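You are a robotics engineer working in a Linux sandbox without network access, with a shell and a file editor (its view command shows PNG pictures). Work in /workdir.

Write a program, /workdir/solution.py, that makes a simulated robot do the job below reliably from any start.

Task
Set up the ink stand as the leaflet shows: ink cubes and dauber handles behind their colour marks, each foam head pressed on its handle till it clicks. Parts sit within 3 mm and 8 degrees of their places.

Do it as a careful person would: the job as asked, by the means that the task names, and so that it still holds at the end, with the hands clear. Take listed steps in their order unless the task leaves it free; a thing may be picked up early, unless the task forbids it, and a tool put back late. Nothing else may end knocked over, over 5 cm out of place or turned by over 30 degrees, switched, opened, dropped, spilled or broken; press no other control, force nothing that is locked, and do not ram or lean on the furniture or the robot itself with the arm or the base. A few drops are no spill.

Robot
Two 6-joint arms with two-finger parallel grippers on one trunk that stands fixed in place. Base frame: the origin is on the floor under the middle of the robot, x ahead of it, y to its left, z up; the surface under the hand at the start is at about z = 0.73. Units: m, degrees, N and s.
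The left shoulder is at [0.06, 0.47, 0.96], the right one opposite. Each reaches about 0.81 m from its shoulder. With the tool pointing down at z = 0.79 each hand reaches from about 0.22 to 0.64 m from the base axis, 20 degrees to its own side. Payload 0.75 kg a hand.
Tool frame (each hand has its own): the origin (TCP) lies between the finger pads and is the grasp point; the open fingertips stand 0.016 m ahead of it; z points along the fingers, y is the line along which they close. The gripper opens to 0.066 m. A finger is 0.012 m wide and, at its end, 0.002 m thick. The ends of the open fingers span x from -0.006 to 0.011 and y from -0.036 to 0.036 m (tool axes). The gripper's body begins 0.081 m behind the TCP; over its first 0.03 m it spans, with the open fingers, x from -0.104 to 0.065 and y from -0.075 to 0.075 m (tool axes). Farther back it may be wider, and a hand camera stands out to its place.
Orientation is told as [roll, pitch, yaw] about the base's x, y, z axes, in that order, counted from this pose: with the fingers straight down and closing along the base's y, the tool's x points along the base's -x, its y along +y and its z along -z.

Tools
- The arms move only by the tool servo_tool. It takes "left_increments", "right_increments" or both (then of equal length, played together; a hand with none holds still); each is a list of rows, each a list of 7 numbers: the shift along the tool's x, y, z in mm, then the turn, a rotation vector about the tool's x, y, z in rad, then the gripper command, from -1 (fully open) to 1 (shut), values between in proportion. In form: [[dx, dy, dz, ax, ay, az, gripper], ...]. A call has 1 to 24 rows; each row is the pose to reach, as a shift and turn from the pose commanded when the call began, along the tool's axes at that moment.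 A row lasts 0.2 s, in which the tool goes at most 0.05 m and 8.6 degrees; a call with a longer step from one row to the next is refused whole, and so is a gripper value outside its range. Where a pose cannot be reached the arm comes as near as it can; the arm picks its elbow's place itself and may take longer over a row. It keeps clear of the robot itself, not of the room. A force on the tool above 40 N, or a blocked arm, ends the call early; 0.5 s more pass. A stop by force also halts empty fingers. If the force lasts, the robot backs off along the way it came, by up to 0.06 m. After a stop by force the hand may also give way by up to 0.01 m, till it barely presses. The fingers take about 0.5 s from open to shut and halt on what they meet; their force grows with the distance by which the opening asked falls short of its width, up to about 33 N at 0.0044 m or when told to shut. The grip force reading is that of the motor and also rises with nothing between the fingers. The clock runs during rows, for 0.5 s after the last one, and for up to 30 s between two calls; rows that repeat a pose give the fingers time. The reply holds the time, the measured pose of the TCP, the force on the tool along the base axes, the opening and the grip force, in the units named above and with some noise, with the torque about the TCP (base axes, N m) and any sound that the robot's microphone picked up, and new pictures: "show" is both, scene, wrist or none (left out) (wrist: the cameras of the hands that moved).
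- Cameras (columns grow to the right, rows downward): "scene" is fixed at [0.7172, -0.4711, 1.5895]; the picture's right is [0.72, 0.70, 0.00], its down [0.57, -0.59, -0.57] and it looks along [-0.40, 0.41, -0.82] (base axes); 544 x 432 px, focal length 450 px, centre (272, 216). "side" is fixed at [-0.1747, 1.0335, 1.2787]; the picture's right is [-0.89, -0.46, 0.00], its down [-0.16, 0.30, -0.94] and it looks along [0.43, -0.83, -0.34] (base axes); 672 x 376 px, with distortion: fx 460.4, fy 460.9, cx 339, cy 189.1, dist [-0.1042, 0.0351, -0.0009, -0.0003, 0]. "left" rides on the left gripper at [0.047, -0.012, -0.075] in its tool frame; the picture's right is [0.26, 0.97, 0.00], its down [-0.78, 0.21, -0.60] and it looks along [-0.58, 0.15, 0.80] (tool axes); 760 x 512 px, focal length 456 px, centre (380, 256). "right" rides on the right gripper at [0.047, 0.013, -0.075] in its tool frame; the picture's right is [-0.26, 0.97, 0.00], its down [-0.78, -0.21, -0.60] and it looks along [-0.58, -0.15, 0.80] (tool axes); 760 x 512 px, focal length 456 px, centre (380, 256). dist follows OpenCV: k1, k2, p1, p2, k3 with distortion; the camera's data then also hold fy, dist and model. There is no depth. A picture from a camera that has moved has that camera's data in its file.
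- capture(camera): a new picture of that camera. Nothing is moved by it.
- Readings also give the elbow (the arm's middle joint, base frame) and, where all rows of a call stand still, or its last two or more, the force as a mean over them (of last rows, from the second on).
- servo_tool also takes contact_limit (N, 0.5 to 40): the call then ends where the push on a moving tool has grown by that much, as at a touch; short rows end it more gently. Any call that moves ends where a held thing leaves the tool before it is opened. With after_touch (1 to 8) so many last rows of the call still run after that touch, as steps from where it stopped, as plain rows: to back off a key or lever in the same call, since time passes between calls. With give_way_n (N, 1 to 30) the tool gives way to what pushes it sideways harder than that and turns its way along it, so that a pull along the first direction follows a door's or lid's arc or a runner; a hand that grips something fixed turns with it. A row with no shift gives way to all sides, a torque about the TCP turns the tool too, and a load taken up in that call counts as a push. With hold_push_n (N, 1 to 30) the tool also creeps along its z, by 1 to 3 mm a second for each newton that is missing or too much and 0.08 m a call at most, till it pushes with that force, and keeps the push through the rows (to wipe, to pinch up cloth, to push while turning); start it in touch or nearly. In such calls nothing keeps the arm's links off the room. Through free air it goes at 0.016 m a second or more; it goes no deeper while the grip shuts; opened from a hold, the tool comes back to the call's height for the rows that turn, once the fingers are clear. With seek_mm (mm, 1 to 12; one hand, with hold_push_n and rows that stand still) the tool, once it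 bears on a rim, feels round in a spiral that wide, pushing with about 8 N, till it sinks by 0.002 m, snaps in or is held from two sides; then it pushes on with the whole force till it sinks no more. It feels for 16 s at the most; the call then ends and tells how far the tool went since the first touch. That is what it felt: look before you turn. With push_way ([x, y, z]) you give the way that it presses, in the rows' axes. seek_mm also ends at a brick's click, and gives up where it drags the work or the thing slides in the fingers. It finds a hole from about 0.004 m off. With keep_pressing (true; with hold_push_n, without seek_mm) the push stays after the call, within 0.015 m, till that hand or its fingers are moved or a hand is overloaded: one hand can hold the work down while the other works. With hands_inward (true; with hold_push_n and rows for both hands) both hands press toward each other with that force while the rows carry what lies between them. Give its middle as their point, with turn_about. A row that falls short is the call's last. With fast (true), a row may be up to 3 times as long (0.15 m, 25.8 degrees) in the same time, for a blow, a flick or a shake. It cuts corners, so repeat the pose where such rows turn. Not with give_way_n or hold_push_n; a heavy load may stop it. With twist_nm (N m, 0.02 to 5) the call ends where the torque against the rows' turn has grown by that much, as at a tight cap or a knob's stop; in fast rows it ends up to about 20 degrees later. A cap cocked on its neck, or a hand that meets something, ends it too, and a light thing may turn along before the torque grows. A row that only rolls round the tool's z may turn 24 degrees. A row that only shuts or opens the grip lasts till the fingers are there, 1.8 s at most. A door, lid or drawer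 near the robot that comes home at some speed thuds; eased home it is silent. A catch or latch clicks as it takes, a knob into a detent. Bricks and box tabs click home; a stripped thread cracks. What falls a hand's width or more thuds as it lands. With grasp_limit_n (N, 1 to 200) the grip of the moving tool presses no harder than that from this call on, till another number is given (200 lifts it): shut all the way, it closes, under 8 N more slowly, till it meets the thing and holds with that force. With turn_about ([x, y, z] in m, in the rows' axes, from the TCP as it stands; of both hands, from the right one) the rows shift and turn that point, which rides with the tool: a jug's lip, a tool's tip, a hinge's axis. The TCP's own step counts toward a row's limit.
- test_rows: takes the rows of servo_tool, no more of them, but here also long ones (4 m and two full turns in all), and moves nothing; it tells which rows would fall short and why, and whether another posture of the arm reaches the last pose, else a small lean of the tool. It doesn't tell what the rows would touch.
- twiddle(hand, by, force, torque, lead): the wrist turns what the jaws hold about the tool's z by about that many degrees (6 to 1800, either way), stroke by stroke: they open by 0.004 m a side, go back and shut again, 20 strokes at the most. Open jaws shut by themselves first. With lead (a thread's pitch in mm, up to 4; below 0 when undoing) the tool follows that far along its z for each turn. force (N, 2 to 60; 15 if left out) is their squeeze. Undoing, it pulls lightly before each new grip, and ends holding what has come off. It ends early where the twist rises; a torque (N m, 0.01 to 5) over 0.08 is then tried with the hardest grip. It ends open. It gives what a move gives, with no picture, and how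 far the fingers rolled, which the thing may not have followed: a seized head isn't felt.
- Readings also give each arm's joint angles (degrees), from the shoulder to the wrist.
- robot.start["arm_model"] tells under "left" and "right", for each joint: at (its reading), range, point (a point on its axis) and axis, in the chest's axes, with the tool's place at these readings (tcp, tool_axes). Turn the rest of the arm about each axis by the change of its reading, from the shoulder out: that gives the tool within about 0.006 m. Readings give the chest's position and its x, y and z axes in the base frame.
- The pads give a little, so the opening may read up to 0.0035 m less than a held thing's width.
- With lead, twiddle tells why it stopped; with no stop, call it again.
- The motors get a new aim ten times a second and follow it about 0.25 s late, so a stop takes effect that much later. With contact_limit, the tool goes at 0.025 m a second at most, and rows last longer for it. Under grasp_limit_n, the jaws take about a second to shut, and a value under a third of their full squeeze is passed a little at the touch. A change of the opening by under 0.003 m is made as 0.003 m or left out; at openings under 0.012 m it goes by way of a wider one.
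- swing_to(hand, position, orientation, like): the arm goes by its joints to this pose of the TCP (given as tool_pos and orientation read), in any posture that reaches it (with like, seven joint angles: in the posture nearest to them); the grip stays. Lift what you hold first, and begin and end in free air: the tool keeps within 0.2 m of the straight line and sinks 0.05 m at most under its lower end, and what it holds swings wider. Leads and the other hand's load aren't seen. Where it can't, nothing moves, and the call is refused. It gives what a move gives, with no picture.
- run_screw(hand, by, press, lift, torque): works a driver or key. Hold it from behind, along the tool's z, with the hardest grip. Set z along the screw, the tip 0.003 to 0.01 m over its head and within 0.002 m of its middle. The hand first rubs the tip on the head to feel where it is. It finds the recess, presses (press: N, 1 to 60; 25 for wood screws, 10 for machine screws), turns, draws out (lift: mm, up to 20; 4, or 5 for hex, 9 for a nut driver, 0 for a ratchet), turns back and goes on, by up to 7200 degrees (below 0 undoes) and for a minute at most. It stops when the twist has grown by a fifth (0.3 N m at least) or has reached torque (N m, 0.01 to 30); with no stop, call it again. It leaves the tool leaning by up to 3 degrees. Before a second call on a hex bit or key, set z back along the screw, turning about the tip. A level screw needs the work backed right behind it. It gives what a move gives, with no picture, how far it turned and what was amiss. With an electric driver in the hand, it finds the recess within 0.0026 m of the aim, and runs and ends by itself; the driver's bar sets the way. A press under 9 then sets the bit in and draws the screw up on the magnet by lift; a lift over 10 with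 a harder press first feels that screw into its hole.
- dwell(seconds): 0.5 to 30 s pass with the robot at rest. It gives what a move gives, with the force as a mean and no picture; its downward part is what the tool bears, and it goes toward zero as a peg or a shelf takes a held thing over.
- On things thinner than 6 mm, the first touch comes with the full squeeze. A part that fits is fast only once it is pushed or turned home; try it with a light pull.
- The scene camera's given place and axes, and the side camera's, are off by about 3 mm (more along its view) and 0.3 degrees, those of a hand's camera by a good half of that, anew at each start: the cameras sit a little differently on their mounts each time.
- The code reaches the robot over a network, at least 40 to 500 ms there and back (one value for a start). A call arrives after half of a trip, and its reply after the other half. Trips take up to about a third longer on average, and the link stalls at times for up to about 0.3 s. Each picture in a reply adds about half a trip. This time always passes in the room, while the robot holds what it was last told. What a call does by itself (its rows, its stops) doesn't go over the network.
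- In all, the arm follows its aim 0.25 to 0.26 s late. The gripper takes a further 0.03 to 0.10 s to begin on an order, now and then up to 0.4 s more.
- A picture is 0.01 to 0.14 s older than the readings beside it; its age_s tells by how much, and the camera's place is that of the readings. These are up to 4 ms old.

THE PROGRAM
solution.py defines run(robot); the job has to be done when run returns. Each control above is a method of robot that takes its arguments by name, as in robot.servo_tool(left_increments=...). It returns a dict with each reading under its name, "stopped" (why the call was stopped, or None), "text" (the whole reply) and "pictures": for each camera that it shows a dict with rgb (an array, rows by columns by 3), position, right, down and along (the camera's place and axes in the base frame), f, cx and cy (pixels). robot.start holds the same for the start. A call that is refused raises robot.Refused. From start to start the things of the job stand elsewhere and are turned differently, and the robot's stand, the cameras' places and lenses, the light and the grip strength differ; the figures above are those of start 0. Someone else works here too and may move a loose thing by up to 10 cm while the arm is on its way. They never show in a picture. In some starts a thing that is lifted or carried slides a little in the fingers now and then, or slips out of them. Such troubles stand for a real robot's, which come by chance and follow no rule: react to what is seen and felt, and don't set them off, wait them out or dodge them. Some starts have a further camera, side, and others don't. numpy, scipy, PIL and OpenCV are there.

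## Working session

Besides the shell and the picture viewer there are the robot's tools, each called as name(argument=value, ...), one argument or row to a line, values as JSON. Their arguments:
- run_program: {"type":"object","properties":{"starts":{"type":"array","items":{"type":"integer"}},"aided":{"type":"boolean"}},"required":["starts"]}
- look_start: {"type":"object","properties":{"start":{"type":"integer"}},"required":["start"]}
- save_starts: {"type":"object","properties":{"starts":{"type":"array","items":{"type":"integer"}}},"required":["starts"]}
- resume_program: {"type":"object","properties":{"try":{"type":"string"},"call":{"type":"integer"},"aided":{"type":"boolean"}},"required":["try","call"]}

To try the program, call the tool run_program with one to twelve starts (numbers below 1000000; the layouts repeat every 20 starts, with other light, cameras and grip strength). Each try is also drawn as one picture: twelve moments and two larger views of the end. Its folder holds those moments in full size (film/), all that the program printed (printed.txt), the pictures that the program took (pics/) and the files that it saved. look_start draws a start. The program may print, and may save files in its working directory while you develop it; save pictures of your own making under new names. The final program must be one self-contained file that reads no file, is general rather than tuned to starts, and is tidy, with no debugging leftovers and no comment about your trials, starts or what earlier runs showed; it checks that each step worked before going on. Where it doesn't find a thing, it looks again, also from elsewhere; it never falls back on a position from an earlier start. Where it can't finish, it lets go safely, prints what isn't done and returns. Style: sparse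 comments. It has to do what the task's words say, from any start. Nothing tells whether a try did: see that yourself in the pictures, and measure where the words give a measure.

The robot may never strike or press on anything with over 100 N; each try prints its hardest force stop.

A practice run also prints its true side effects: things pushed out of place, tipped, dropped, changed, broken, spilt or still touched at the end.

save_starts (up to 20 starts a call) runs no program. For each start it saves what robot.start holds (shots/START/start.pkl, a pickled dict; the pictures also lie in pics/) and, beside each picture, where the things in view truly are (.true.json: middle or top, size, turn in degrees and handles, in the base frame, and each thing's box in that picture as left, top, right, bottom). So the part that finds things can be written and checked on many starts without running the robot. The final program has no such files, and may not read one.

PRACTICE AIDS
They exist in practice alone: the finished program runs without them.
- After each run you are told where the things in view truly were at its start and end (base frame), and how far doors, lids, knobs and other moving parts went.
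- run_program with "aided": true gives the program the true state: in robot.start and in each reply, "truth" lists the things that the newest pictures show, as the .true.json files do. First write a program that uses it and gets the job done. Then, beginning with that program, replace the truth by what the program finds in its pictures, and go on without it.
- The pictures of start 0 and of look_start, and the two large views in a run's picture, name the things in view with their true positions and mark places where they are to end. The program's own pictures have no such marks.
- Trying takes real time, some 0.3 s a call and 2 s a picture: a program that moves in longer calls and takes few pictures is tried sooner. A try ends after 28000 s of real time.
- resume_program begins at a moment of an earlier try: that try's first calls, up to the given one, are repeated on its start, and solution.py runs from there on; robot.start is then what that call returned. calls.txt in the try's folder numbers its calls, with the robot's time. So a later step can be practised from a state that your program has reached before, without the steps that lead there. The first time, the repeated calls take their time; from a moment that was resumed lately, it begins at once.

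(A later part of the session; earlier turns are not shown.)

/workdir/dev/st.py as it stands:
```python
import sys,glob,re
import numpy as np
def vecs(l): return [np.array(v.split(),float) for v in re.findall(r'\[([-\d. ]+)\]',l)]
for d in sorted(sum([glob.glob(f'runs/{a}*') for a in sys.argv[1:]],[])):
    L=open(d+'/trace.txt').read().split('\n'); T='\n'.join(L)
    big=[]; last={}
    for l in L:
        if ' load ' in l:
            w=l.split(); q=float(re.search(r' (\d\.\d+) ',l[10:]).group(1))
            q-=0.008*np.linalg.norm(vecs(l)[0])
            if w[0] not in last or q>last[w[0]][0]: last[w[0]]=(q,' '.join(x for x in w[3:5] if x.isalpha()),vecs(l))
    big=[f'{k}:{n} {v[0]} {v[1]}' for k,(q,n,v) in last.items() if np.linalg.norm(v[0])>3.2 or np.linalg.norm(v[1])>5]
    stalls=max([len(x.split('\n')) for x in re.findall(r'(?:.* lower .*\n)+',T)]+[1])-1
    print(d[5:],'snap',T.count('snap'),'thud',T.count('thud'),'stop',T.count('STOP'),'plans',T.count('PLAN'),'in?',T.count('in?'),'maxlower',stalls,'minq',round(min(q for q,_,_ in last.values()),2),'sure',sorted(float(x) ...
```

run_program(
  starts=[1053,2060,3062,4066,5068,6069,7070,8071,9072,10074,11075,12076],
)

```text
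start 1053: the program ran to its end; ended at 774 s after 429 calls; force stops 0; side effects: none; picture: runs/025_start1053/film.png
truly, at the start (base frame, m): ink stand base middle [0.43, -0.029, 0.765], turned -90.0 degrees; dauber rail middle [0.295, -0.03, 0.745], turned -90.0 degrees; ink cube middle [0.277, 0.245, 0.75], turned -83.0 degrees; dauber handle middle [0.381, 0.178, 0.775], turned -90.0 degrees; ink cube middle [0.472, 0.31, 0.75], turned -83.0 degrees; dauber handle middle [0.477, 0.247, 0.775], turned -90.0 degrees; ink cube middle [0.286, 0.311, 0.75], turned -95.0 degrees; dauber handle middle [0.291, 0.178, 0.775], turned -90.0 degrees; ink cube middle [0.38, -0.308, 0.75], turned -82.0 degrees; dauber handle middle [0.473, -0.371, 0.775], turned -90.0 degrees; ink cube middle [0.483, -0.304, 0.75], turned -102.0 degrees; dauber handle middle [0.287, -0.303, 0.775], turned -90.0 degrees; ink cube middle [0.29, -0.369, 0.75], turned -95.0 degrees; dauber handle middle [0.38, -0.369, 0.775], turned -90.0 degrees; foam head middle [0.479, 0.178, 0.751], turned -90.0 degrees; foam head middle [0.356, 0.232, 0.751], turned -177.0 degrees
truly, at the end (base frame, m): ink stand base middle [0.43, -0.029, 0.765], turned -90.0 degrees; dauber rail middle [0.466, -0.029, 0.781], turned -90.0 degrees; ink cube middle [0.404, 0.086, 0.768], turned -90.0 degrees; dauber handle middle [0.466, 0.086, 0.793], turned -98.0 degrees; ink cube middle [0.406, 0.039, 0.768], turned -90.0 degrees; dauber handle middle [0.465, 0.04, 0.793], turned -101.0 degrees; ink cube middle [0.406, -0.007, 0.768], turned -90.0 degrees; dauber handle middle [0.465, -0.006, 0.793], turned -93.0 degrees; ink cube middle [0.406, -0.052, 0.768], turned -90.0 degrees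; dauber handle middle [0.467, -0.052, 0.793], turned -80.0 degrees; ink cube middle [0.406, -0.098, 0.768], turned -90.0 degrees; dauber handle middle [0.467, -0.099, 0.793], turned -91.0 degrees; ink cube middle [0.406, -0.145, 0.768], turned -90.0 degrees; dauber handle middle [0.467, -0.144, 0.793], turned -63.0 degrees; foam head middle [0.466, 0.086, 0.835], turned -79.0 degrees; foam head middle [0.465, 0.04, 0.835], turned 162.0 degrees
The ink stand is set up.

start 2060: the program ran to its end; ended at 864 s after 454 calls; force stops 0; side effects: none; picture: runs/025_start2060/film.png
truly, at the start (base frame, m): ink stand base middle [0.48, -0.02, 0.765], turned -90.0 degrees; dauber rail middle [0.324, -0.023, 0.745], turned -114.0 degrees; ink cube middle [0.329, 0.256, 0.75], turned -83.0 degrees; dauber handle middle [0.432, 0.188, 0.775], turned -90.0 degrees; ink cube middle [0.524, 0.319, 0.75], turned -83.0 degrees; dauber handle middle [0.53, 0.256, 0.775], turned -90.0 degrees; ink cube middle [0.339, 0.321, 0.75], turned -95.0 degrees; dauber handle middle [0.343, 0.189, 0.775], turned -90.0 degrees; ink cube middle [0.429, -0.298, 0.75], turned -82.0 degrees; dauber handle middle [0.521, -0.362, 0.775], turned -90.0 degrees; ink cube middle [0.531, -0.295, 0.75], turned -103.0 degrees; dauber handle middle [0.336, -0.292, 0.775], turned -90.0 degrees; ink cube middle [0.338, -0.359, 0.75], turned -95.0 degrees; dauber handle middle [0.429, -0.359, 0.775], turned -90.0 degrees; foam head middle [0.531, 0.187, 0.751], turned -90.0 degrees; foam head middle [0.424, 0.255, 0.751], turned -90.0 degrees
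truly, at the end (base frame, m): ink stand base middle [0.48, -0.02, 0.765], turned -90.0 degrees; dauber rail middle [0.516, -0.02, 0.781], turned -90.0 degrees; ink cube middle [0.457, 0.095, 0.768], turned -90.0 degrees; dauber handle middle [0.516, 0.096, 0.793], turned -94.0 degrees; ink cube middle [0.456, 0.049, 0.768], turned -90.0 degrees; dauber handle middle [0.516, 0.049, 0.793], turned -121.0 degrees; ink cube middle [0.456, 0.003, 0.768], turned -91.0 degrees; dauber handle middle [0.517, 0.003, 0.793], turned -110.0 degrees; ink cube middle [0.457, -0.043, 0.768], turned -90.0 degrees; dauber handle middle [0.517, -0.042, 0.793], turned -67.0 degrees; ink cube middle [0.457, -0.088, 0.768], turned -90.0 degrees; dauber handle middle [0.516, -0.089, 0.793], turned -82.0 degrees; ink cube middle [0.457, -0.134, 0.768], turned -90.0 degrees; dauber handle middle [0.515, -0.135, 0.793], turned -60.0 degrees; foam head middle [0.516, 0.096, 0.835], turned -70.0 degrees; foam head middle [0.516, 0.049, 0.835], turned -118.0 degrees
The ink stand is set up.

start 3062: the program ran to its end; ended at 812 s after 456 calls; force stops 0; side effects: none; picture: runs/025_start3062/film.png
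truly, at the start (base frame, m): ink stand base middle [0.425, -0.028, 0.765], turned -90.0 degrees; dauber rail middle [0.29, -0.028, 0.745], turned -90.0 degrees; ink cube middle [0.274, 0.248, 0.75], turned -83.0 degrees; dauber handle middle [0.378, 0.18, 0.775], turned -90.0 degrees; ink cube middle [0.47, 0.311, 0.75], turned -83.0 degrees; dauber handle middle [0.475, 0.248, 0.775], turned -90.0 degrees; ink cube middle [0.284, 0.313, 0.75], turned -95.0 degrees; dauber handle middle [0.288, 0.18, 0.775], turned -90.0 degrees; ink cube middle [0.374, -0.306, 0.75], turned -82.0 degrees; dauber handle middle [0.467, -0.37, 0.775], turned -90.0 degrees; ink cube middle [0.477, -0.303, 0.75], turned -103.0 degrees; dauber handle middle [0.281, -0.3, 0.775], turned -90.0 degrees; ink cube middle [0.283, -0.367, 0.75], turned -95.0 degrees; dauber handle middle [0.374, -0.367, 0.775], turned -90.0 degrees; foam head middle [0.476, 0.179, 0.751], turned -90.0 degrees; foam head middle [0.369, 0.247, 0.751], turned -90.0 degrees
truly, at the end (base frame, m): ink stand base middle [0.425, -0.028, 0.765], turned -90.0 degrees; dauber rail middle [0.461, -0.028, 0.781], turned -90.0 degrees; ink cube middle [0.401, 0.088, 0.768], turned -90.0 degrees; dauber handle middle [0.461, 0.088, 0.793], turned -98.0 degrees; ink cube middle [0.402, 0.041, 0.768], turned -90.0 degrees; dauber handle middle [0.462, 0.042, 0.793], turned -103.0 degrees; ink cube middle [0.401, -0.006, 0.768], turned -91.0 degrees; dauber handle middle [0.462, -0.005, 0.793], turned -95.0 degrees; ink cube middle [0.401, -0.051, 0.768], turned -90.0 degrees; dauber handle middle [0.462, -0.051, 0.793], turned -80.0 degrees; ink cube middle [0.401, -0.098, 0.768], turned -90.0 degrees; dauber handle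 middle [0.461, -0.098, 0.793], turned -81.0 degrees; ink cube middle [0.401, -0.143, 0.768], turned -90.0 degrees; dauber handle middle [0.462, -0.143, 0.793], turned -68.0 degrees; foam head middle [0.461, 0.088, 0.835], turned -83.0 degrees; foam head middle [0.462, 0.042, 0.835], turned -89.0 degrees
the purple cube is not where it was
The ink stand is set up.

start 4066: the program ran to its end; ended at 788 s after 431 calls; force stops 0; side effects: none; picture: runs/025_start4066/film.png
truly, at the start (base frame, m): ink stand base middle [0.48, -0.02, 0.765], turned -90.0 degrees; dauber rail middle [0.345, -0.02, 0.745], turned -90.0 degrees; ink cube middle [0.329, 0.256, 0.75], turned -83.0 degrees; dauber handle middle [0.432, 0.188, 0.775], turned -90.0 degrees; ink cube middle [0.524, 0.319, 0.75], turned -83.0 degrees; dauber handle middle [0.529, 0.256, 0.775], turned -90.0 degrees; ink cube middle [0.339, 0.321, 0.75], turned -95.0 degrees; dauber handle middle [0.343, 0.189, 0.775], turned -90.0 degrees; ink cube middle [0.429, -0.298, 0.75], turned -82.0 degrees; dauber handle middle [0.521, -0.362, 0.775], turned -90.0 degrees; ink cube middle [0.531, -0.295, 0.75], turned -103.0 degrees; dauber handle middle [0.336, -0.292, 0.775], turned -90.0 degrees; ink cube middle [0.338, -0.359, 0.75], turned -95.0 degrees; dauber handle middle [0.429, -0.359, 0.775], turned -90.0 degrees; foam head middle [0.531, 0.187, 0.751], turned -90.0 degrees; foam head middle [0.424, 0.255, 0.751], turned -90.0 degrees
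truly, at the end (base frame, m): ink stand base middle [0.48, -0.02, 0.765], turned -90.0 degrees; dauber rail middle [0.516, -0.02, 0.781], turned -90.0 degrees; ink cube middle [0.456, 0.095, 0.768], turned -90.0 degrees; dauber handle middle [0.515, 0.096, 0.793], turned -78.0 degrees; ink cube middle [0.456, 0.049, 0.768], turned -90.0 degrees; dauber handle middle [0.516, 0.049, 0.793], turned -117.0 degrees; ink cube middle [0.456, 0.003, 0.768], turned -90.0 degrees; dauber handle middle [0.516, 0.003, 0.793], turned -84.0 degrees; ink cube middle [0.456, -0.043, 0.768], turned -90.0 degrees; dauber handle middle [0.516, -0.043, 0.793], turned -74.0 degrees; ink cube middle [0.456, -0.088, 0.768], turned -90.0 degrees; dauber handle middle [0.516, -0.09, 0.793], turned -79.0 degrees; ink cube middle [0.456, -0.134, 0.768], turned -90.0 degrees; dauber handle middle [0.516, -0.135, 0.793], turned -88.0 degrees; foam head middle [0.515, 0.096, 0.835], turned -90.0 degrees; foam head middle [0.516, 0.049, 0.835], turned -118.0 degrees
The ink stand is set up.

start 5068: the program ran to its end; ended at 917 s after 459 calls; force stops 0; side effects: none; picture: runs/025_start5068/film.png
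truly, at the start (base frame, m): ink stand base middle [0.53, -0.02, 0.765], turned -90.0 degrees; dauber rail middle [0.395, -0.02, 0.745], turned -90.0 degrees; ink cube middle [0.379, 0.256, 0.75], turned -83.0 degrees; dauber handle middle [0.482, 0.188, 0.775], turned -90.0 degrees; ink cube middle [0.574, 0.319, 0.75], turned -83.0 degrees; dauber handle middle [0.579, 0.256, 0.775], turned -90.0 degrees; ink cube middle [0.389, 0.321, 0.75], turned -95.0 degrees; dauber handle middle [0.393, 0.189, 0.775], turned -90.0 degrees; ink cube middle [0.479, -0.298, 0.75], turned -82.0 degrees; dauber handle middle [0.571, -0.362, 0.775], turned -90.0 degrees; ink cube middle [0.581, -0.295, 0.75], turned -103.0 degrees; dauber handle middle [0.386, -0.292, 0.775], turned -90.0 degrees; ink cube middle [0.388, -0.359, 0.75], turned -95.0 degrees; dauber handle middle [0.479, -0.359, 0.775], turned -90.0 degrees; foam head middle [0.581, 0.187, 0.751], turned -90.0 degrees; foam head middle [0.474, 0.255, 0.751], turned -90.0 degrees
truly, at the end (base frame, m): ink stand base middle [0.488, -0.018, 0.765], turned -93.0 degrees; dauber rail middle [0.524, -0.02, 0.781], turned -93.0 degrees; ink cube middle [0.47, 0.098, 0.768], turned -93.0 degrees; dauber handle middle [0.53, 0.095, 0.793], turned -98.0 degrees; ink cube middle [0.467, 0.053, 0.768], turned -93.0 degrees; dauber handle middle [0.528, 0.049, 0.793], turned -126.0 degrees; ink cube middle [0.466, 0.007, 0.768], turned -93.0 degrees; dauber handle middle [0.525, 0.004, 0.793], turned -95.0 degrees; ink cube middle [0.463, -0.039, 0.768], turned -93.0 degrees; dauber handle middle [0.523, -0.043, 0.793], turned -56.0 degrees; ink cube middle [0.461, -0.085, 0.768], turned -93.0 degrees; dauber handle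 middle [0.521, -0.089, 0.793], turned -79.0 degrees; ink cube middle [0.458, -0.131, 0.768], turned -93.0 degrees; dauber handle middle [0.518, -0.134, 0.793], turned -65.0 degrees; foam head middle [0.53, 0.095, 0.835], turned -91.0 degrees; foam head middle [0.528, 0.049, 0.835], turned -104.0 degrees
The ink stand is set up.

start 6069: the program ran to its end; ended at 975 s after 458 calls; force stops 0; side effects: none; picture: runs/025_start6069/film.png
truly, at the start (base frame, m): ink stand base middle [0.425, -0.076, 0.765], turned -90.0 degrees; dauber rail middle [0.29, -0.076, 0.745], turned -90.0 degrees; ink cube middle [0.273, 0.2, 0.75], turned -83.0 degrees; dauber handle middle [0.377, 0.132, 0.775], turned -90.0 degrees; ink cube middle [0.469, 0.263, 0.75], turned -83.0 degrees; dauber handle middle [0.485, 0.188, 0.775], turned 50.0 degrees; ink cube middle [0.284, 0.265, 0.75], turned -96.0 degrees; dauber handle middle [0.287, 0.132, 0.775], turned -90.0 degrees; ink cube middle [0.373, -0.354, 0.75], turned -82.0 degrees; dauber handle middle [0.466, -0.418, 0.775], turned -90.0 degrees; ink cube middle [0.476, -0.351, 0.75], turned -103.0 degrees; dauber handle middle [0.28, -0.348, 0.775], turned -90.0 degrees; ink cube middle [0.282, -0.415, 0.75], turned -95.0 degrees; dauber handle middle [0.373, -0.415, 0.775], turned -90.0 degrees; foam head middle [0.476, 0.131, 0.751], turned -90.0 degrees; foam head middle [0.369, 0.199, 0.751], turned -90.0 degrees
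truly, at the end (base frame, m): ink stand base middle [0.425, -0.076, 0.765], turned -90.0 degrees; dauber rail middle [0.461, -0.076, 0.781], turned -90.0 degrees; ink cube middle [0.401, 0.039, 0.768], turned -90.0 degrees; dauber handle middle [0.461, 0.039, 0.793], turned -98.0 degrees; ink cube middle [0.401, -0.008, 0.768], turned -90.0 degrees; dauber handle middle [0.46, -0.007, 0.793], turned 36.0 degrees; ink cube middle [0.401, -0.052, 0.768], turned -90.0 degrees; dauber handle middle [0.461, -0.052, 0.793], turned -103.0 degrees; ink cube middle [0.401, -0.098, 0.768], turned -90.0 degrees; dauber handle middle [0.46, -0.1, 0.793], turned -71.0 degrees; ink cube middle [0.401, -0.144, 0.768], turned -90.0 degrees; dauber handle middle [0.46, -0.145, 0.793], turned -81.0 degrees; ink cube middle [0.401, -0.191, 0.768], turned -90.0 degrees; dauber handle middle [0.46, -0.19, 0.793], turned -76.0 degrees; foam head middle [0.461, 0.039, 0.835], turned -66.0 degrees; foam head middle [0.46, -0.007, 0.835], turned -114.0 degrees
The ink stand is set up.

start 7070: the program ran to its end; ended at 1022 s after 537 calls; force stops 0; side effects: none; picture: runs/025_start7070/film.png
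truly, at the start (base frame, m): ink stand base middle [0.48, -0.07, 0.765], turned -90.0 degrees; dauber rail middle [0.345, -0.07, 0.745], turned -90.0 degrees; ink cube middle [0.329, 0.206, 0.75], turned -83.0 degrees; dauber handle middle [0.432, 0.138, 0.775], turned -90.0 degrees; ink cube middle [0.524, 0.269, 0.75], turned -83.0 degrees; dauber handle middle [0.53, 0.206, 0.775], turned -90.0 degrees; ink cube middle [0.339, 0.271, 0.75], turned -95.0 degrees; dauber handle middle [0.343, 0.139, 0.775], turned -90.0 degrees; ink cube middle [0.429, -0.348, 0.75], turned -82.0 degrees; dauber handle middle [0.521, -0.412, 0.775], turned -90.0 degrees; ink cube middle [0.531, -0.345, 0.75], turned -103.0 degrees; dauber handle middle [0.336, -0.342, 0.775], turned -90.0 degrees; ink cube middle [0.338, -0.409, 0.75], turned -95.0 degrees; dauber handle middle [0.429, -0.409, 0.775], turned -90.0 degrees; foam head middle [0.531, 0.137, 0.751], turned -90.0 degrees; foam head middle [0.424, 0.205, 0.751], turned -90.0 degrees
truly, at the end (base frame, m): ink stand base middle [0.48, -0.07, 0.765], turned -90.0 degrees; dauber rail middle [0.516, -0.07, 0.781], turned -90.0 degrees; ink cube middle [0.457, 0.045, 0.768], turned -90.0 degrees; dauber handle middle [0.516, 0.045, 0.793], turned -97.0 degrees; ink cube middle [0.457, -0.002, 0.768], turned -90.0 degrees; dauber handle middle [0.516, -0.001, 0.793], turned -117.0 degrees; ink cube middle [0.456, -0.047, 0.768], turned -90.0 degrees; dauber handle middle [0.515, -0.047, 0.793], turned -107.0 degrees; ink cube middle [0.456, -0.093, 0.768], turned -90.0 degrees; dauber handle middle [0.516, -0.093, 0.793], turned -79.0 degrees; ink cube middle [0.457, -0.138, 0.768], turned -90.0 degrees; dauber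 handle middle [0.516, -0.139, 0.793], turned -81.0 degrees; ink cube middle [0.456, -0.185, 0.768], turned -90.0 degrees; dauber handle middle [0.515, -0.184, 0.793], turned -65.0 degrees; foam head middle [0.516, 0.045, 0.835], turned -75.0 degrees; foam head middle [0.516, -0.001, 0.835], turned -98.0 degrees
the right hand was stopped: stopped in row 7 (right hand): the held thing left the tool; the commanded pose is now the measured one
The ink stand is set up.

start 8071: the program ran to its end; ended at 1086 s after 494 calls; force stops 0; side effects: none; picture: runs/025_start8071/film.png
truly, at the start (base frame, m): ink stand base middle [0.53, -0.02, 0.765], turned -90.0 degrees; dauber rail middle [0.395, -0.02, 0.745], turned -90.0 degrees; ink cube middle [0.379, 0.256, 0.75], turned -83.0 degrees; dauber handle middle [0.482, 0.188, 0.775], turned -90.0 degrees; ink cube middle [0.574, 0.319, 0.75], turned -83.0 degrees; dauber handle middle [0.58, 0.256, 0.775], turned -90.0 degrees; ink cube middle [0.389, 0.321, 0.75], turned -95.0 degrees; dauber handle middle [0.393, 0.189, 0.775], turned -90.0 degrees; ink cube middle [0.479, -0.298, 0.75], turned -82.0 degrees; dauber handle middle [0.571, -0.362, 0.775], turned -90.0 degrees; ink cube middle [0.581, -0.295, 0.75], turned -103.0 degrees; dauber handle middle [0.386, -0.292, 0.775], turned -90.0 degrees; ink cube middle [0.388, -0.359, 0.75], turned -95.0 degrees; dauber handle middle [0.479, -0.359, 0.775], turned -90.0 degrees; foam head middle [0.573, 0.189, 0.751], turned -33.0 degrees; foam head middle [0.474, 0.255, 0.751], turned -90.0 degrees
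truly, at the end (base frame, m): ink stand base middle [0.524, -0.015, 0.765], turned -92.0 degrees; dauber rail middle [0.559, -0.016, 0.781], turned -92.0 degrees; ink cube middle [0.503, 0.101, 0.768], turned -92.0 degrees; dauber handle middle [0.564, 0.099, 0.793], turned -96.0 degrees; ink cube middle [0.502, 0.055, 0.768], turned -92.0 degrees; dauber handle middle [0.562, 0.053, 0.793], turned -86.0 degrees; ink cube middle [0.501, 0.008, 0.768], turned -92.0 degrees; dauber handle middle [0.56, 0.007, 0.793], turned -108.0 degrees; ink cube middle [0.499, -0.036, 0.768], turned -91.0 degrees; dauber handle middle [0.558, -0.039, 0.793], turned -64.0 degrees; ink cube middle [0.498, -0.082, 0.768], turned -92.0 degrees; dauber handle middle [0.557, -0.086, 0.793], turned -85.0 degrees; ink cube middle [0.496, -0.128, 0.768], turned -92.0 degrees; dauber handle middle [0.556, -0.131, 0.793], turned -81.0 degrees; foam head middle [0.564, 0.099, 0.835], turned -9.0 degrees; foam head middle [0.562, 0.053, 0.835], turned -96.0 degrees
the red cube is not where it was
The ink stand is set up.

start 9072: the program ran to its end; ended at 1070 s after 510 calls; force stops 0; side effects: none; picture: runs/025_start9072/film.png
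truly, at the start (base frame, m): ink stand base middle [0.48, -0.12, 0.765], turned -90.0 degrees; dauber rail middle [0.345, -0.12, 0.745], turned -90.0 degrees; ink cube middle [0.329, 0.156, 0.75], turned -83.0 degrees; dauber handle middle [0.432, 0.088, 0.775], turned -90.0 degrees; ink cube middle [0.524, 0.219, 0.75], turned -83.0 degrees; dauber handle middle [0.53, 0.156, 0.775], turned -90.0 degrees; ink cube middle [0.339, 0.221, 0.75], turned -95.0 degrees; dauber handle middle [0.343, 0.089, 0.775], turned -90.0 degrees; ink cube middle [0.429, -0.398, 0.75], turned -82.0 degrees; dauber handle middle [0.521, -0.462, 0.775], turned -90.0 degrees; ink cube middle [0.531, -0.395, 0.75], turned -103.0 degrees; dauber handle middle [0.336, -0.392, 0.775], turned -90.0 degrees; ink cube middle [0.338, -0.459, 0.75], turned -95.0 degrees; dauber handle middle [0.429, -0.459, 0.775], turned -90.0 degrees; foam head middle [0.531, 0.087, 0.751], turned -90.0 degrees; foam head middle [0.424, 0.155, 0.751], turned -90.0 degrees
truly, at the end (base frame, m): ink stand base middle [0.48, -0.12, 0.765], turned -90.0 degrees; dauber rail middle [0.516, -0.12, 0.781], turned -90.0 degrees; ink cube middle [0.456, -0.005, 0.768], turned -90.0 degrees; dauber handle middle [0.516, -0.005, 0.793], turned -84.0 degrees; ink cube middle [0.456, -0.05, 0.768], turned -90.0 degrees; dauber handle middle [0.515, -0.051, 0.793], turned -100.0 degrees; ink cube middle [0.457, -0.096, 0.768], turned -90.0 degrees; dauber handle middle [0.516, -0.098, 0.793], turned -100.0 degrees; ink cube middle [0.456, -0.143, 0.768], turned -90.0 degrees; dauber handle middle [0.516, -0.143, 0.793], turned -76.0 degrees; ink cube middle [0.456, -0.189, 0.768], turned -90.0 degrees; dauber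 handle middle [0.516, -0.189, 0.793], turned -79.0 degrees; ink cube middle [0.456, -0.235, 0.768], turned -90.0 degrees; dauber handle middle [0.516, -0.236, 0.793], turned -68.0 degrees; foam head middle [0.516, -0.005, 0.835], turned -87.0 degrees; foam head middle [0.515, -0.051, 0.835], turned -100.0 degrees
The ink stand is set up.

start 10074: the program ran to its end; ended at 839 s after 474 calls; force stops 0; side effects: none; picture: runs/025_start10074/film.png
truly, at the start (base frame, m): ink stand base middle [0.48, -0.02, 0.765], turned -90.0 degrees; dauber rail middle [0.307, 0.002, 0.745], turned 111.0 degrees; ink cube middle [0.329, 0.256, 0.75], turned -83.0 degrees; dauber handle middle [0.432, 0.188, 0.775], turned -90.0 degrees; ink cube middle [0.524, 0.319, 0.75], turned -83.0 degrees; dauber handle middle [0.53, 0.256, 0.775], turned -90.0 degrees; ink cube middle [0.339, 0.321, 0.75], turned -95.0 degrees; dauber handle middle [0.343, 0.189, 0.775], turned -90.0 degrees; ink cube middle [0.429, -0.298, 0.75], turned -82.0 degrees; dauber handle middle [0.539, -0.372, 0.775], turned 152.0 degrees; ink cube middle [0.531, -0.295, 0.75], turned -103.0 degrees; dauber handle middle [0.336, -0.292, 0.775], turned -90.0 degrees; ink cube middle [0.338, -0.359, 0.75], turned -95.0 degrees; dauber handle middle [0.429, -0.359, 0.775], turned -90.0 degrees; foam head middle [0.531, 0.187, 0.751], turned -90.0 degrees; foam head middle [0.424, 0.255, 0.751], turned -90.0 degrees
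truly, at the end (base frame, m): ink stand base middle [0.48, -0.02, 0.765], turned -90.0 degrees; dauber rail middle [0.515, -0.02, 0.781], turned 90.0 degrees; ink cube middle [0.456, 0.095, 0.768], turned -90.0 degrees; dauber handle middle [0.515, 0.095, 0.793], turned -96.0 degrees; ink cube middle [0.456, 0.049, 0.768], turned -90.0 degrees; dauber handle middle [0.515, 0.049, 0.793], turned -108.0 degrees; ink cube middle [0.457, 0.002, 0.768], turned -90.0 degrees; dauber handle middle [0.516, 0.003, 0.793], turned -80.0 degrees; ink cube middle [0.456, -0.043, 0.768], turned -90.0 degrees; dauber handle middle [0.515, -0.044, 0.793], turned 172.0 degrees; ink cube middle [0.457, -0.088, 0.768], turned -90.0 degrees; dauber handle middle [0.515, -0.09, 0.793], turned -78.0 degrees; ink cube middle [0.456, -0.135, 0.768], turned -90.0 degrees; dauber handle middle [0.516, -0.135, 0.793], turned -87.0 degrees; foam head middle [0.515, 0.095, 0.835], turned -71.0 degrees; foam head middle [0.515, 0.049, 0.835], turned -118.0 degrees
The ink stand is set up.

start 11075: the program ran to its end; ended at 1144 s after 580 calls; force stops 0; side effects: none; picture: runs/025_start11075/film.png
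truly, at the start (base frame, m): ink stand base middle [0.519, -0.034, 0.765], turned -89.0 degrees; dauber rail middle [0.384, -0.038, 0.745], turned -89.0 degrees; ink cube middle [0.361, 0.238, 0.75], turned -82.0 degrees; dauber handle middle [0.467, 0.172, 0.775], turned -89.0 degrees; ink cube middle [0.556, 0.306, 0.75], turned -82.0 degrees; dauber handle middle [0.562, 0.243, 0.775], turned -89.0 degrees; ink cube middle [0.37, 0.303, 0.75], turned -94.0 degrees; dauber handle middle [0.377, 0.171, 0.775], turned -89.0 degrees; ink cube middle [0.474, -0.313, 0.75], turned -81.0 degrees; dauber handle middle [0.568, -0.375, 0.775], turned -89.0 degrees; ink cube middle [0.577, -0.308, 0.75], turned -101.0 degrees; dauber handle middle [0.381, -0.31, 0.775], turned -89.0 degrees; ink cube middle [0.385, -0.376, 0.75], turned -94.0 degrees; dauber handle middle [0.475, -0.375, 0.775], turned -89.0 degrees; foam head middle [0.565, 0.173, 0.751], turned -89.0 degrees; foam head middle [0.457, 0.239, 0.751], turned -89.0 degrees
truly, at the end (base frame, m): ink stand base middle [0.519, -0.034, 0.765], turned -89.0 degrees; dauber rail middle [0.556, -0.033, 0.781], turned -89.0 degrees; ink cube middle [0.492, 0.08, 0.768], turned -89.0 degrees; dauber handle middle [0.552, 0.082, 0.793], turned -81.0 degrees; ink cube middle [0.493, 0.034, 0.768], turned -88.0 degrees; dauber handle middle [0.553, 0.036, 0.793], turned -116.0 degrees; ink cube middle [0.495, -0.011, 0.768], turned -89.0 degrees; dauber handle middle [0.556, -0.01, 0.793], turned -77.0 degrees; ink cube middle [0.496, -0.057, 0.768], turned -88.0 degrees; dauber handle middle [0.556, -0.056, 0.793], turned -79.0 degrees; ink cube middle [0.497, -0.104, 0.768], turned -89.0 degrees; dauber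 handle middle [0.557, -0.103, 0.793], turned -73.0 degrees; ink cube middle [0.498, -0.15, 0.768], turned -89.0 degrees; dauber handle middle [0.558, -0.148, 0.793], turned -66.0 degrees; foam head middle [0.552, 0.082, 0.835], turned -82.0 degrees; foam head middle [0.553, 0.036, 0.835], turned -81.0 degrees
the orange cube does not go in
The ink stand is set up.

start 12076: the program ran to its end; ended at 888 s after 459 calls; force stops 0; side effects: none; picture: runs/025_start12076/film.png
truly, at the start (base frame, m): ink stand base middle [0.429, -0.029, 0.765], turned -90.0 degrees; dauber rail middle [0.294, -0.029, 0.745], turned -90.0 degrees; ink cube middle [0.277, 0.247, 0.75], turned -83.0 degrees; dauber handle middle [0.394, 0.182, 0.775], turned -177.0 degrees; ink cube middle [0.473, 0.311, 0.75], turned -83.0 degrees; dauber handle middle [0.478, 0.247, 0.775], turned -90.0 degrees; ink cube middle [0.287, 0.312, 0.75], turned -95.0 degrees; dauber handle middle [0.291, 0.18, 0.775], turned -90.0 degrees; ink cube middle [0.378, -0.306, 0.75], turned -82.0 degrees; dauber handle middle [0.47, -0.37, 0.775], turned -90.0 degrees; ink cube middle [0.494, -0.3, 0.75], turned -15.0 degrees; dauber handle middle [0.285, -0.301, 0.775], turned -90.0 degrees; ink cube middle [0.287, -0.368, 0.75], turned -95.0 degrees; dauber handle middle [0.378, -0.368, 0.775], turned -90.0 degrees; foam head middle [0.479, 0.178, 0.751], turned -90.0 degrees; foam head middle [0.372, 0.247, 0.751], turned -90.0 degrees
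truly, at the end (base frame, m): ink stand base middle [0.429, -0.029, 0.765], turned -90.0 degrees; dauber rail middle [0.464, -0.029, 0.781], turned -90.0 degrees; ink cube middle [0.404, 0.087, 0.768], turned -90.0 degrees; dauber handle middle [0.464, 0.087, 0.793], turned -178.0 degrees; ink cube middle [0.405, 0.04, 0.768], turned -90.0 degrees; dauber handle middle [0.464, 0.04, 0.793], turned -94.0 degrees; ink cube middle [0.405, -0.006, 0.768], turned -90.0 degrees; dauber handle middle [0.465, -0.006, 0.793], turned -97.0 degrees; ink cube middle [0.405, -0.051, 0.768], turned -90.0 degrees; dauber handle middle [0.464, -0.052, 0.793], turned -71.0 degrees; ink cube middle [0.405, -0.097, 0.768], turned 0.0 degrees; dauber handle middle [0.464, -0.098, 0.793], turned -78.0 degrees; ink cube middle [0.404, -0.143, 0.768], turned -89.0 degrees; dauber handle middle [0.464, -0.145, 0.793], turned -65.0 degrees; foam head middle [0.464, 0.087, 0.835], turned -71.0 degrees; foam head middle [0.464, 0.04, 0.835], turned -112.0 degrees
The ink stand is set up.
```

```bash
cd /workdir && python dev/st.py 025 | cut -c1-330
```

```text
025_start10074 snap 6 thud 0 stop 0 plans 20 in? 22 maxlower 5 minq 0.64 sure [0.45, 0.52, 0.54] | [] ['70:red handle [ 3.3  0.1 -0.9] [-0.1  3.   0. ]']
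025_start1053 snap 6 thud 0 stop 0 plans 19 in? 19 maxlower 5 minq 0.69 sure [-0.15, -0.11, -0.08] | [] []
025_start11075 snap 6 thud 0 stop 0 plans 23 in? 25 maxlower 6 minq 0.6 sure [0.47, 0.53, 0.54] | ['429 the orange cube does not go in'] []
025_start12076 snap 6 thud 0 stop 0 plans 20 in? 19 maxlower 5 minq 0.7 sure [-0.15, -0.13, 0.4] | [] ['108:yellow handle [ 1.5 -0.4  3. ] [ 0.2  0.1 -0.1]']
025_start2060 snap 6 thud 0 stop 0 plans 19 in? 19 maxlower 5 minq 0.65 sure [0.47, 0.52, 0.53] | [] ['335:red cube [ 0.4 -0.6  4.6] [0.1 2.2 0.1]']
025_start3062 snap 6 thud 0 stop 0 plans 20 in? 19 maxlower 7 minq 0.58 sure [-0.12, -0.1, -0.08] | ['423 the purple cube is not where it was'] []
025_start4066 snap 6 thud 0 stop 0 plans 19 in? 19 maxlower 5 minq 0.71 sure [0.48, 0.54, 0.54] | [] []
025_start5068 snap 6 thud 0 stop 0 plans 20 in? 19 maxlower 6 minq 0.57 sure [-0.15, 0.38, 0.52] | [] []
025_start6069 snap 6 thud 0 stop 0 plans 20 in? 19 maxlower 6 minq 0.64 sure [0.41, 0.42, 0.46] | [] []
025_start7070 snap 6 thud 0 stop 1 plans 22 in? 19 maxlower 6 minq 0.62 sure [-0.29, 0.41, 0.5] | ['41 the right hand was stopped: stopped in row 7 (right hand): the held thing left the tool; the commanded pose is now the measured one'] []
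025_start8071 snap 6 thud 0 stop 0 plans 22 in? 20 maxlower 10 minq 0.66 sure [-0.23, 0.45, 0.46] | ['348 the red cube is not where it was'] ['419:blue cube [1.3 0.3 3. ] [-0.1  1.2  0.3]']
025_start9072 snap 6 thud 0 stop 0 plans 24 in? 19 maxlower 6 minq 0.64 sure [0.46, 0.5, 0.53] | [] ['73:red handle [ 3.6 -0.4 -1.9] [ 0.3  3.6 -0.2]']
```

```bash
cd /workdir; awk '$1>=28 && $1<=70' runs/025_start7070/trace.txt | grep -v settle | cut -c1-170; echo; awk '$1>=366 && $1<=430' runs/025_start11075/trace.txt | grep -v settle | cut -c1-130
```

```text
  28   84 missing [('handle', 2), ('handle', 5)]
  28   84   way right hand height 210.0 room 20.0
  30   93 missing [('handle', 2)]
  30   93   way right hand height 210.0 room 20.0
  32   98   base 0.74 [-0.  -0.   0.1] [-0.  0. -0.] True
  32   99 survey base:490,-80 rail:355,-80 red cube:339,196 purple cube:348,-419 red handle:443,128 orange handle:540,196 yellow cube:349,261 orange cube:535,259 green cu
  32   99 checkpoint 32
  32  100 effort 0.1
  32  101 PLAN rail right hand 0.48 tilt 8.0 [-24.1   0.   19.9] 56.0 to [526.3 -79.7  36. ]
  33  102   way right hand height 102.6 room 20.0
  35  107   base 0.68 [-0.1 -0.1  0.2] [-0.  0.  0.] True
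  35  107 target rail 0.91 243 [-0.1 -0.3 -0. ] True
  40  115 shut 0.0312 25.0
  40  115   way right hand height 103.8 room 20.0
  41  119 STOP stopped in row 7 (right hand): the held thing left the tool; the commanded pose is now the measured one
  41  119 TROUBLE the right hand was stopped: stopped in row 7 (right hand): the held thing left the tool; the commanded pose is now the measured one
  43  121   way right hand height 160.5 room 20.0
  45  124   base 0.76 [ 0.   0.1 -0.1] [0.1 0.  0. ] True
  45  124   way right hand height 210.0 room 20.0
  47  128   base 0.8 [ 0.1 -0.1 -0.2] [ 0.  0. -0.] True
  47  128 seated rail 0.16 234 [-1.7  0.3 -0.9] [-0. -0.  0.] None sure -0.29
  47  128 checkpoint 47
  47  128 PLAN rail right hand 0.48 tilt 8.0 [-24.1   0.   19.9] 56.0 to [526.3 -79.7  36. ]
  48  130   way right hand height 101.0 room 20.0
  50  134   base 0.69 [-0.2  0.   0.1] [-0.  0. -0.] True
  50  134 target rail 0.9 239 [-0.1 -0.2 -0. ] True
  59  148 shut 0.0312 24.8
  59  148   way right hand height 103.4 room 20.0
  61  154   base 0.61 [-0.   0.  -0.1] [-0.  0.  0.] True
  61  154 load rail 0.85 239 [-0.3  0.   0. ] [-0.   0.   0.3] [-21.9   0.1  16.2]
  67  163   lower [0. 0.] [ 0.6  0.  15.3] [3. 3. 3.]
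  68  164   lower [0. 0.] [-0.1 -0.5 13.5] [-7. -6.  3.]
  69  166   lower [0. 0.] [0.4 0.2 5.7] [0. 0. 3.]
  70  169   lower [0. 0.] [0.4 0.2 0.9] [1. 2. 4.]

 367  764   base 0.68 [-0.6  0.4 -0.6] [-0.1 -0.1 -0.1] True
 367  764 load red cube 0.8 121 [ 0.2 -0.3  0.2] [-0.1  0.7 -0.1] [ 3.  -0.3 10.9]
 372  773   lower [0. 0.] [-0.7  0.1  5. ] [-12.  12.   3.]
 373  775   lower [0. 0.] [-0.1 -0.2  1.7] [ 3. -3.  3.]
 374  778   lower [0. 0.] [ 0.  -0.3  0.2] [-13.  12.   4.]
 375  780   base 0.63 [-0.1 -0.4 -0.3] [ 0.  -0.   0.1] 0
 375  780 load red cube 0.79 103 [ 0.2  0.  -0.2] [-0.1  0.3 -0. ] [ 3.1 -0.3 10.8]
 375  780 in? [-0.3 -0.3  0.4] [-0.   0.3  0.2] False
 378  784   base 0.66 [-0.2  0.1 -0.5] [-0.1 -0.  -0.1] True
 378  784 seated red cube 0.79 167 [ 0.1 -0.4  0. ] [-1.1  0.7 -0.2] (25, 1.06) sure 0.68
 378  784 checkpoint 378
 378  784 PLAN orange cube left hand 2.36 tilt 15.0 [-0.2  0.  29.3] 54.0 to [486.2  29.9  18. ]
 379  786   way left hand height 112.5 room 14.0
 381  789 target orange cube 0.76 189 [-0.  0.  0.] True
 385  795 shut 0.0311 24.8
 385  795   way left hand height 154.8 room 20.0
 387  803   base 0.7 [-0.4  0.  -1.1] [ 0.1  0.  -0.1] True
 387  803 load orange cube 0.82 120 [-0.1 -0.2 -0.8] [-0.3  0.3 -0.2] [ 3.3 -0.2 11.5]
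 393  815   lower [0. 0.] [ 0.6 -0.6  5.5] [ 5. -6.  6.]
 394  818   lower [0. 0.] [ 0.4 -1.   2.9] [  9. -11.  -0.]
 395  821   lower [0. 0.] [ 0.4 -0.7  0.3] [ 2. -2.  6.]
 396  823   base 0.19 [-0.1  0.2 -0.1] [-0.2  0.   0.4] True
 396  823 load orange cube 0.81 101 [ 0.1 -0.  -0.1] [-0.   0.2 -0.1] [ 3.3 -0.3 11.5]
 396  823 in? [-3.1  2.5 -2.9] [-0.   0.4  0.5] False
 398  827   base 0.7 [ 0.5 -0.2 -0.1] [-0.1  0.   0.2] True
 398  827 load orange cube 0.81 120 [-0.  0.  0.] [-0.  -0.1  0.1] [ 3.3 -0.2 11.5]
 401  832   lower [0. 0.] [-0.4 -0.3  3.8] [-7.  8.  2.]
 402  834   lower [0. 0.] [-0.1 -0.6  2.1] [-6.  6.  2.]
 403  837   lower [0. 0.] [-0.1 -0.7  0.2] [-8.  8.  4.]
 404  839   base 0.2 [-0.  -0.1 -0.1] [-0.1  0.   0.3] True
 404  839 load orange cube 0.82 101 [ 0. -0. -0.] [-0.   0.1 -0.1] [ 3.3 -0.3 11.5]
 404  839 in? [-3.1  2.4 -2.9] [0.1 0.4 0.7] False
 406  844   base 0.7 [-0.6  0.1 -1.4] [ 0.1  0.  -0.2] True
 406  844 load orange cube 0.82 120 [-0.  0.  0.] [ 0.  -0.1  0.1] [ 3.3 -0.2 11.5]
 409  849   lower [0. 0.] [-0.9  0.5  2.3] [-9. 11.  2.]
 410  852   lower [0. 0.] [ 0.4 -0.9  0.7] [  6. -10.   6.]
 411  854   base 0.22 [-0.4 -0.2 -0.1] [-0.1  0.   0.3] True
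 411  854 load orange cube 0.83 101 [ 0.1 -0.  -0.1] [-0.   0.2 -0.1] [ 3.3 -0.3 11.4]
 411  854 in? [-3.3  2.5 -2.9] [-0.   0.2  0.6] False
 413  859   base 0.7 [ 0.  -0.1 -0.8] [ 0.  0. -0.] True
 413  859 load orange cube 0.83 120 [-0.  0. -0.] [ 0.  -0.1  0.1] [ 3.3 -0.3 11.4]
 416  864   lower [0. 0.] [-0.3 -0.   3.1] [-13.  16.   1.]
 417  866   lower [0. 0.] [ 0.3 -0.7  0.3] [ 5. -7.  7.]
 418  869   base 0.2 [-0.4 -0.3 -0.2] [-0.1  0.   0.3] True
 418  869 load orange cube 0.82 101 [ 0.1 -0.  -0. ] [-0.   0.3 -0. ] [ 3.3 -0.3 11.4]
 418  869 in? [-3.3  2.6 -3.2] [0.1 0.4 0.5] False
 420  873   base 0.71 [ 0.2 -0.5  0. ] [-0.   0.   0.1] 0
 420  873 load orange cube 0.83 120 [-0.1  0.1  0. ] [-0.  -0.1  0.1] [ 3.3 -0.2 11.4]
 426  883   lower [0. 0.] [-0.8 -0.4  3.4] [ 4. -5.  3.]
 427  886   lower [0. 0.] [ 0.2 -0.8  0.6] [-11.  10.   5.]
 428  888   base 0.2 [-0.3  0.  -0.1] [-0.1 -0.   0.3] True
 428  888 load orange cube 0.82 101 [ 0.1 -0.  -0.1] [-0.   0.2 -0.1] [ 3.3 -0.3 11.4]
 428  888 in? [-3.3  2.9 -3.3] [0.  0.6 0.2] False
 429  891 TROUBLE the orange cube does not go in
 430  893   way left hand height 106.4 room 20.0
```

```bash
cd /workdir && for r in 025_start10074 025_start8071 023_start51 022_start55 022_start45; do echo $r; awk '/PLAN/{p=$0;n=0} /in\?/{n++; if(n==1) f=$0; if(n==2){print substr(p,1,70); print f}; if(n>1) print $0}' runs/$r/trace.txt; done
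```

```text
025_start10074
 420  796 PLAN yellow cube left hand 2.4 tilt 15.0 [-0.2  0.  29.3] 54
 435  825 in? [-4.4  1.6 -3.4] [ 0.   0.6 -0.1] False
 445  845 in? [-4.3  1.8 -3.4] [-0.2  0.8 -0.3] False
 452  859 in? [-4.6  1.6 -3. ] [-0.3  0.8  0.4] False
 463  878 in? [-0.1 -0.6  0.9] [-0.4 -0.  -0.1] False
025_start8071
 112  302 PLAN yellow handle left hand 4.91 tilt 38.0 [-2.3  0.  71.1]
 131  350 in? [-2.5  1.   1. ] [0.5 2.5 0.1] False
 149  411 in? [-0.9 -0.6  0.8] [ 0.   2.3 -0.2] False
023_start51
 443 1012 PLAN blue cube right hand 1.55 tilt 8.0 [ 1.1  0.  28.4] 54.
 463 1046 in? [-1.2 -0.2  3.8] [1.4 0.  0.1] False
 471 1061 in? [0.1 1.  0.7] [0.4 0.2 0.2] False
022_start55
 466  868 PLAN yellow cube right hand 3.41 tilt 21.0 [-1.2  0.  29.9] 
 483  897 in? [-0.4  0.   3.5] [ 0.   0.1 -0.2] False
 492  915 in? [-0.2  0.   3.6] [0.2 0.  0. ] False
 499  927 in? [-0.6 -0.1  1.6] [-0.2  0.2 -0.1] False
022_start45
 471  932 PLAN yellow cube left hand 4.0 tilt 26.0 [-2.1  0.  30.2] 54
 491  966 in? [ 0.2 -2.2  7.2] [-0.4 -0.4 -0.1] False
 501  986 in? [-1.2  0.1  2. ] [-0.2 -0.2  0.1] False
```

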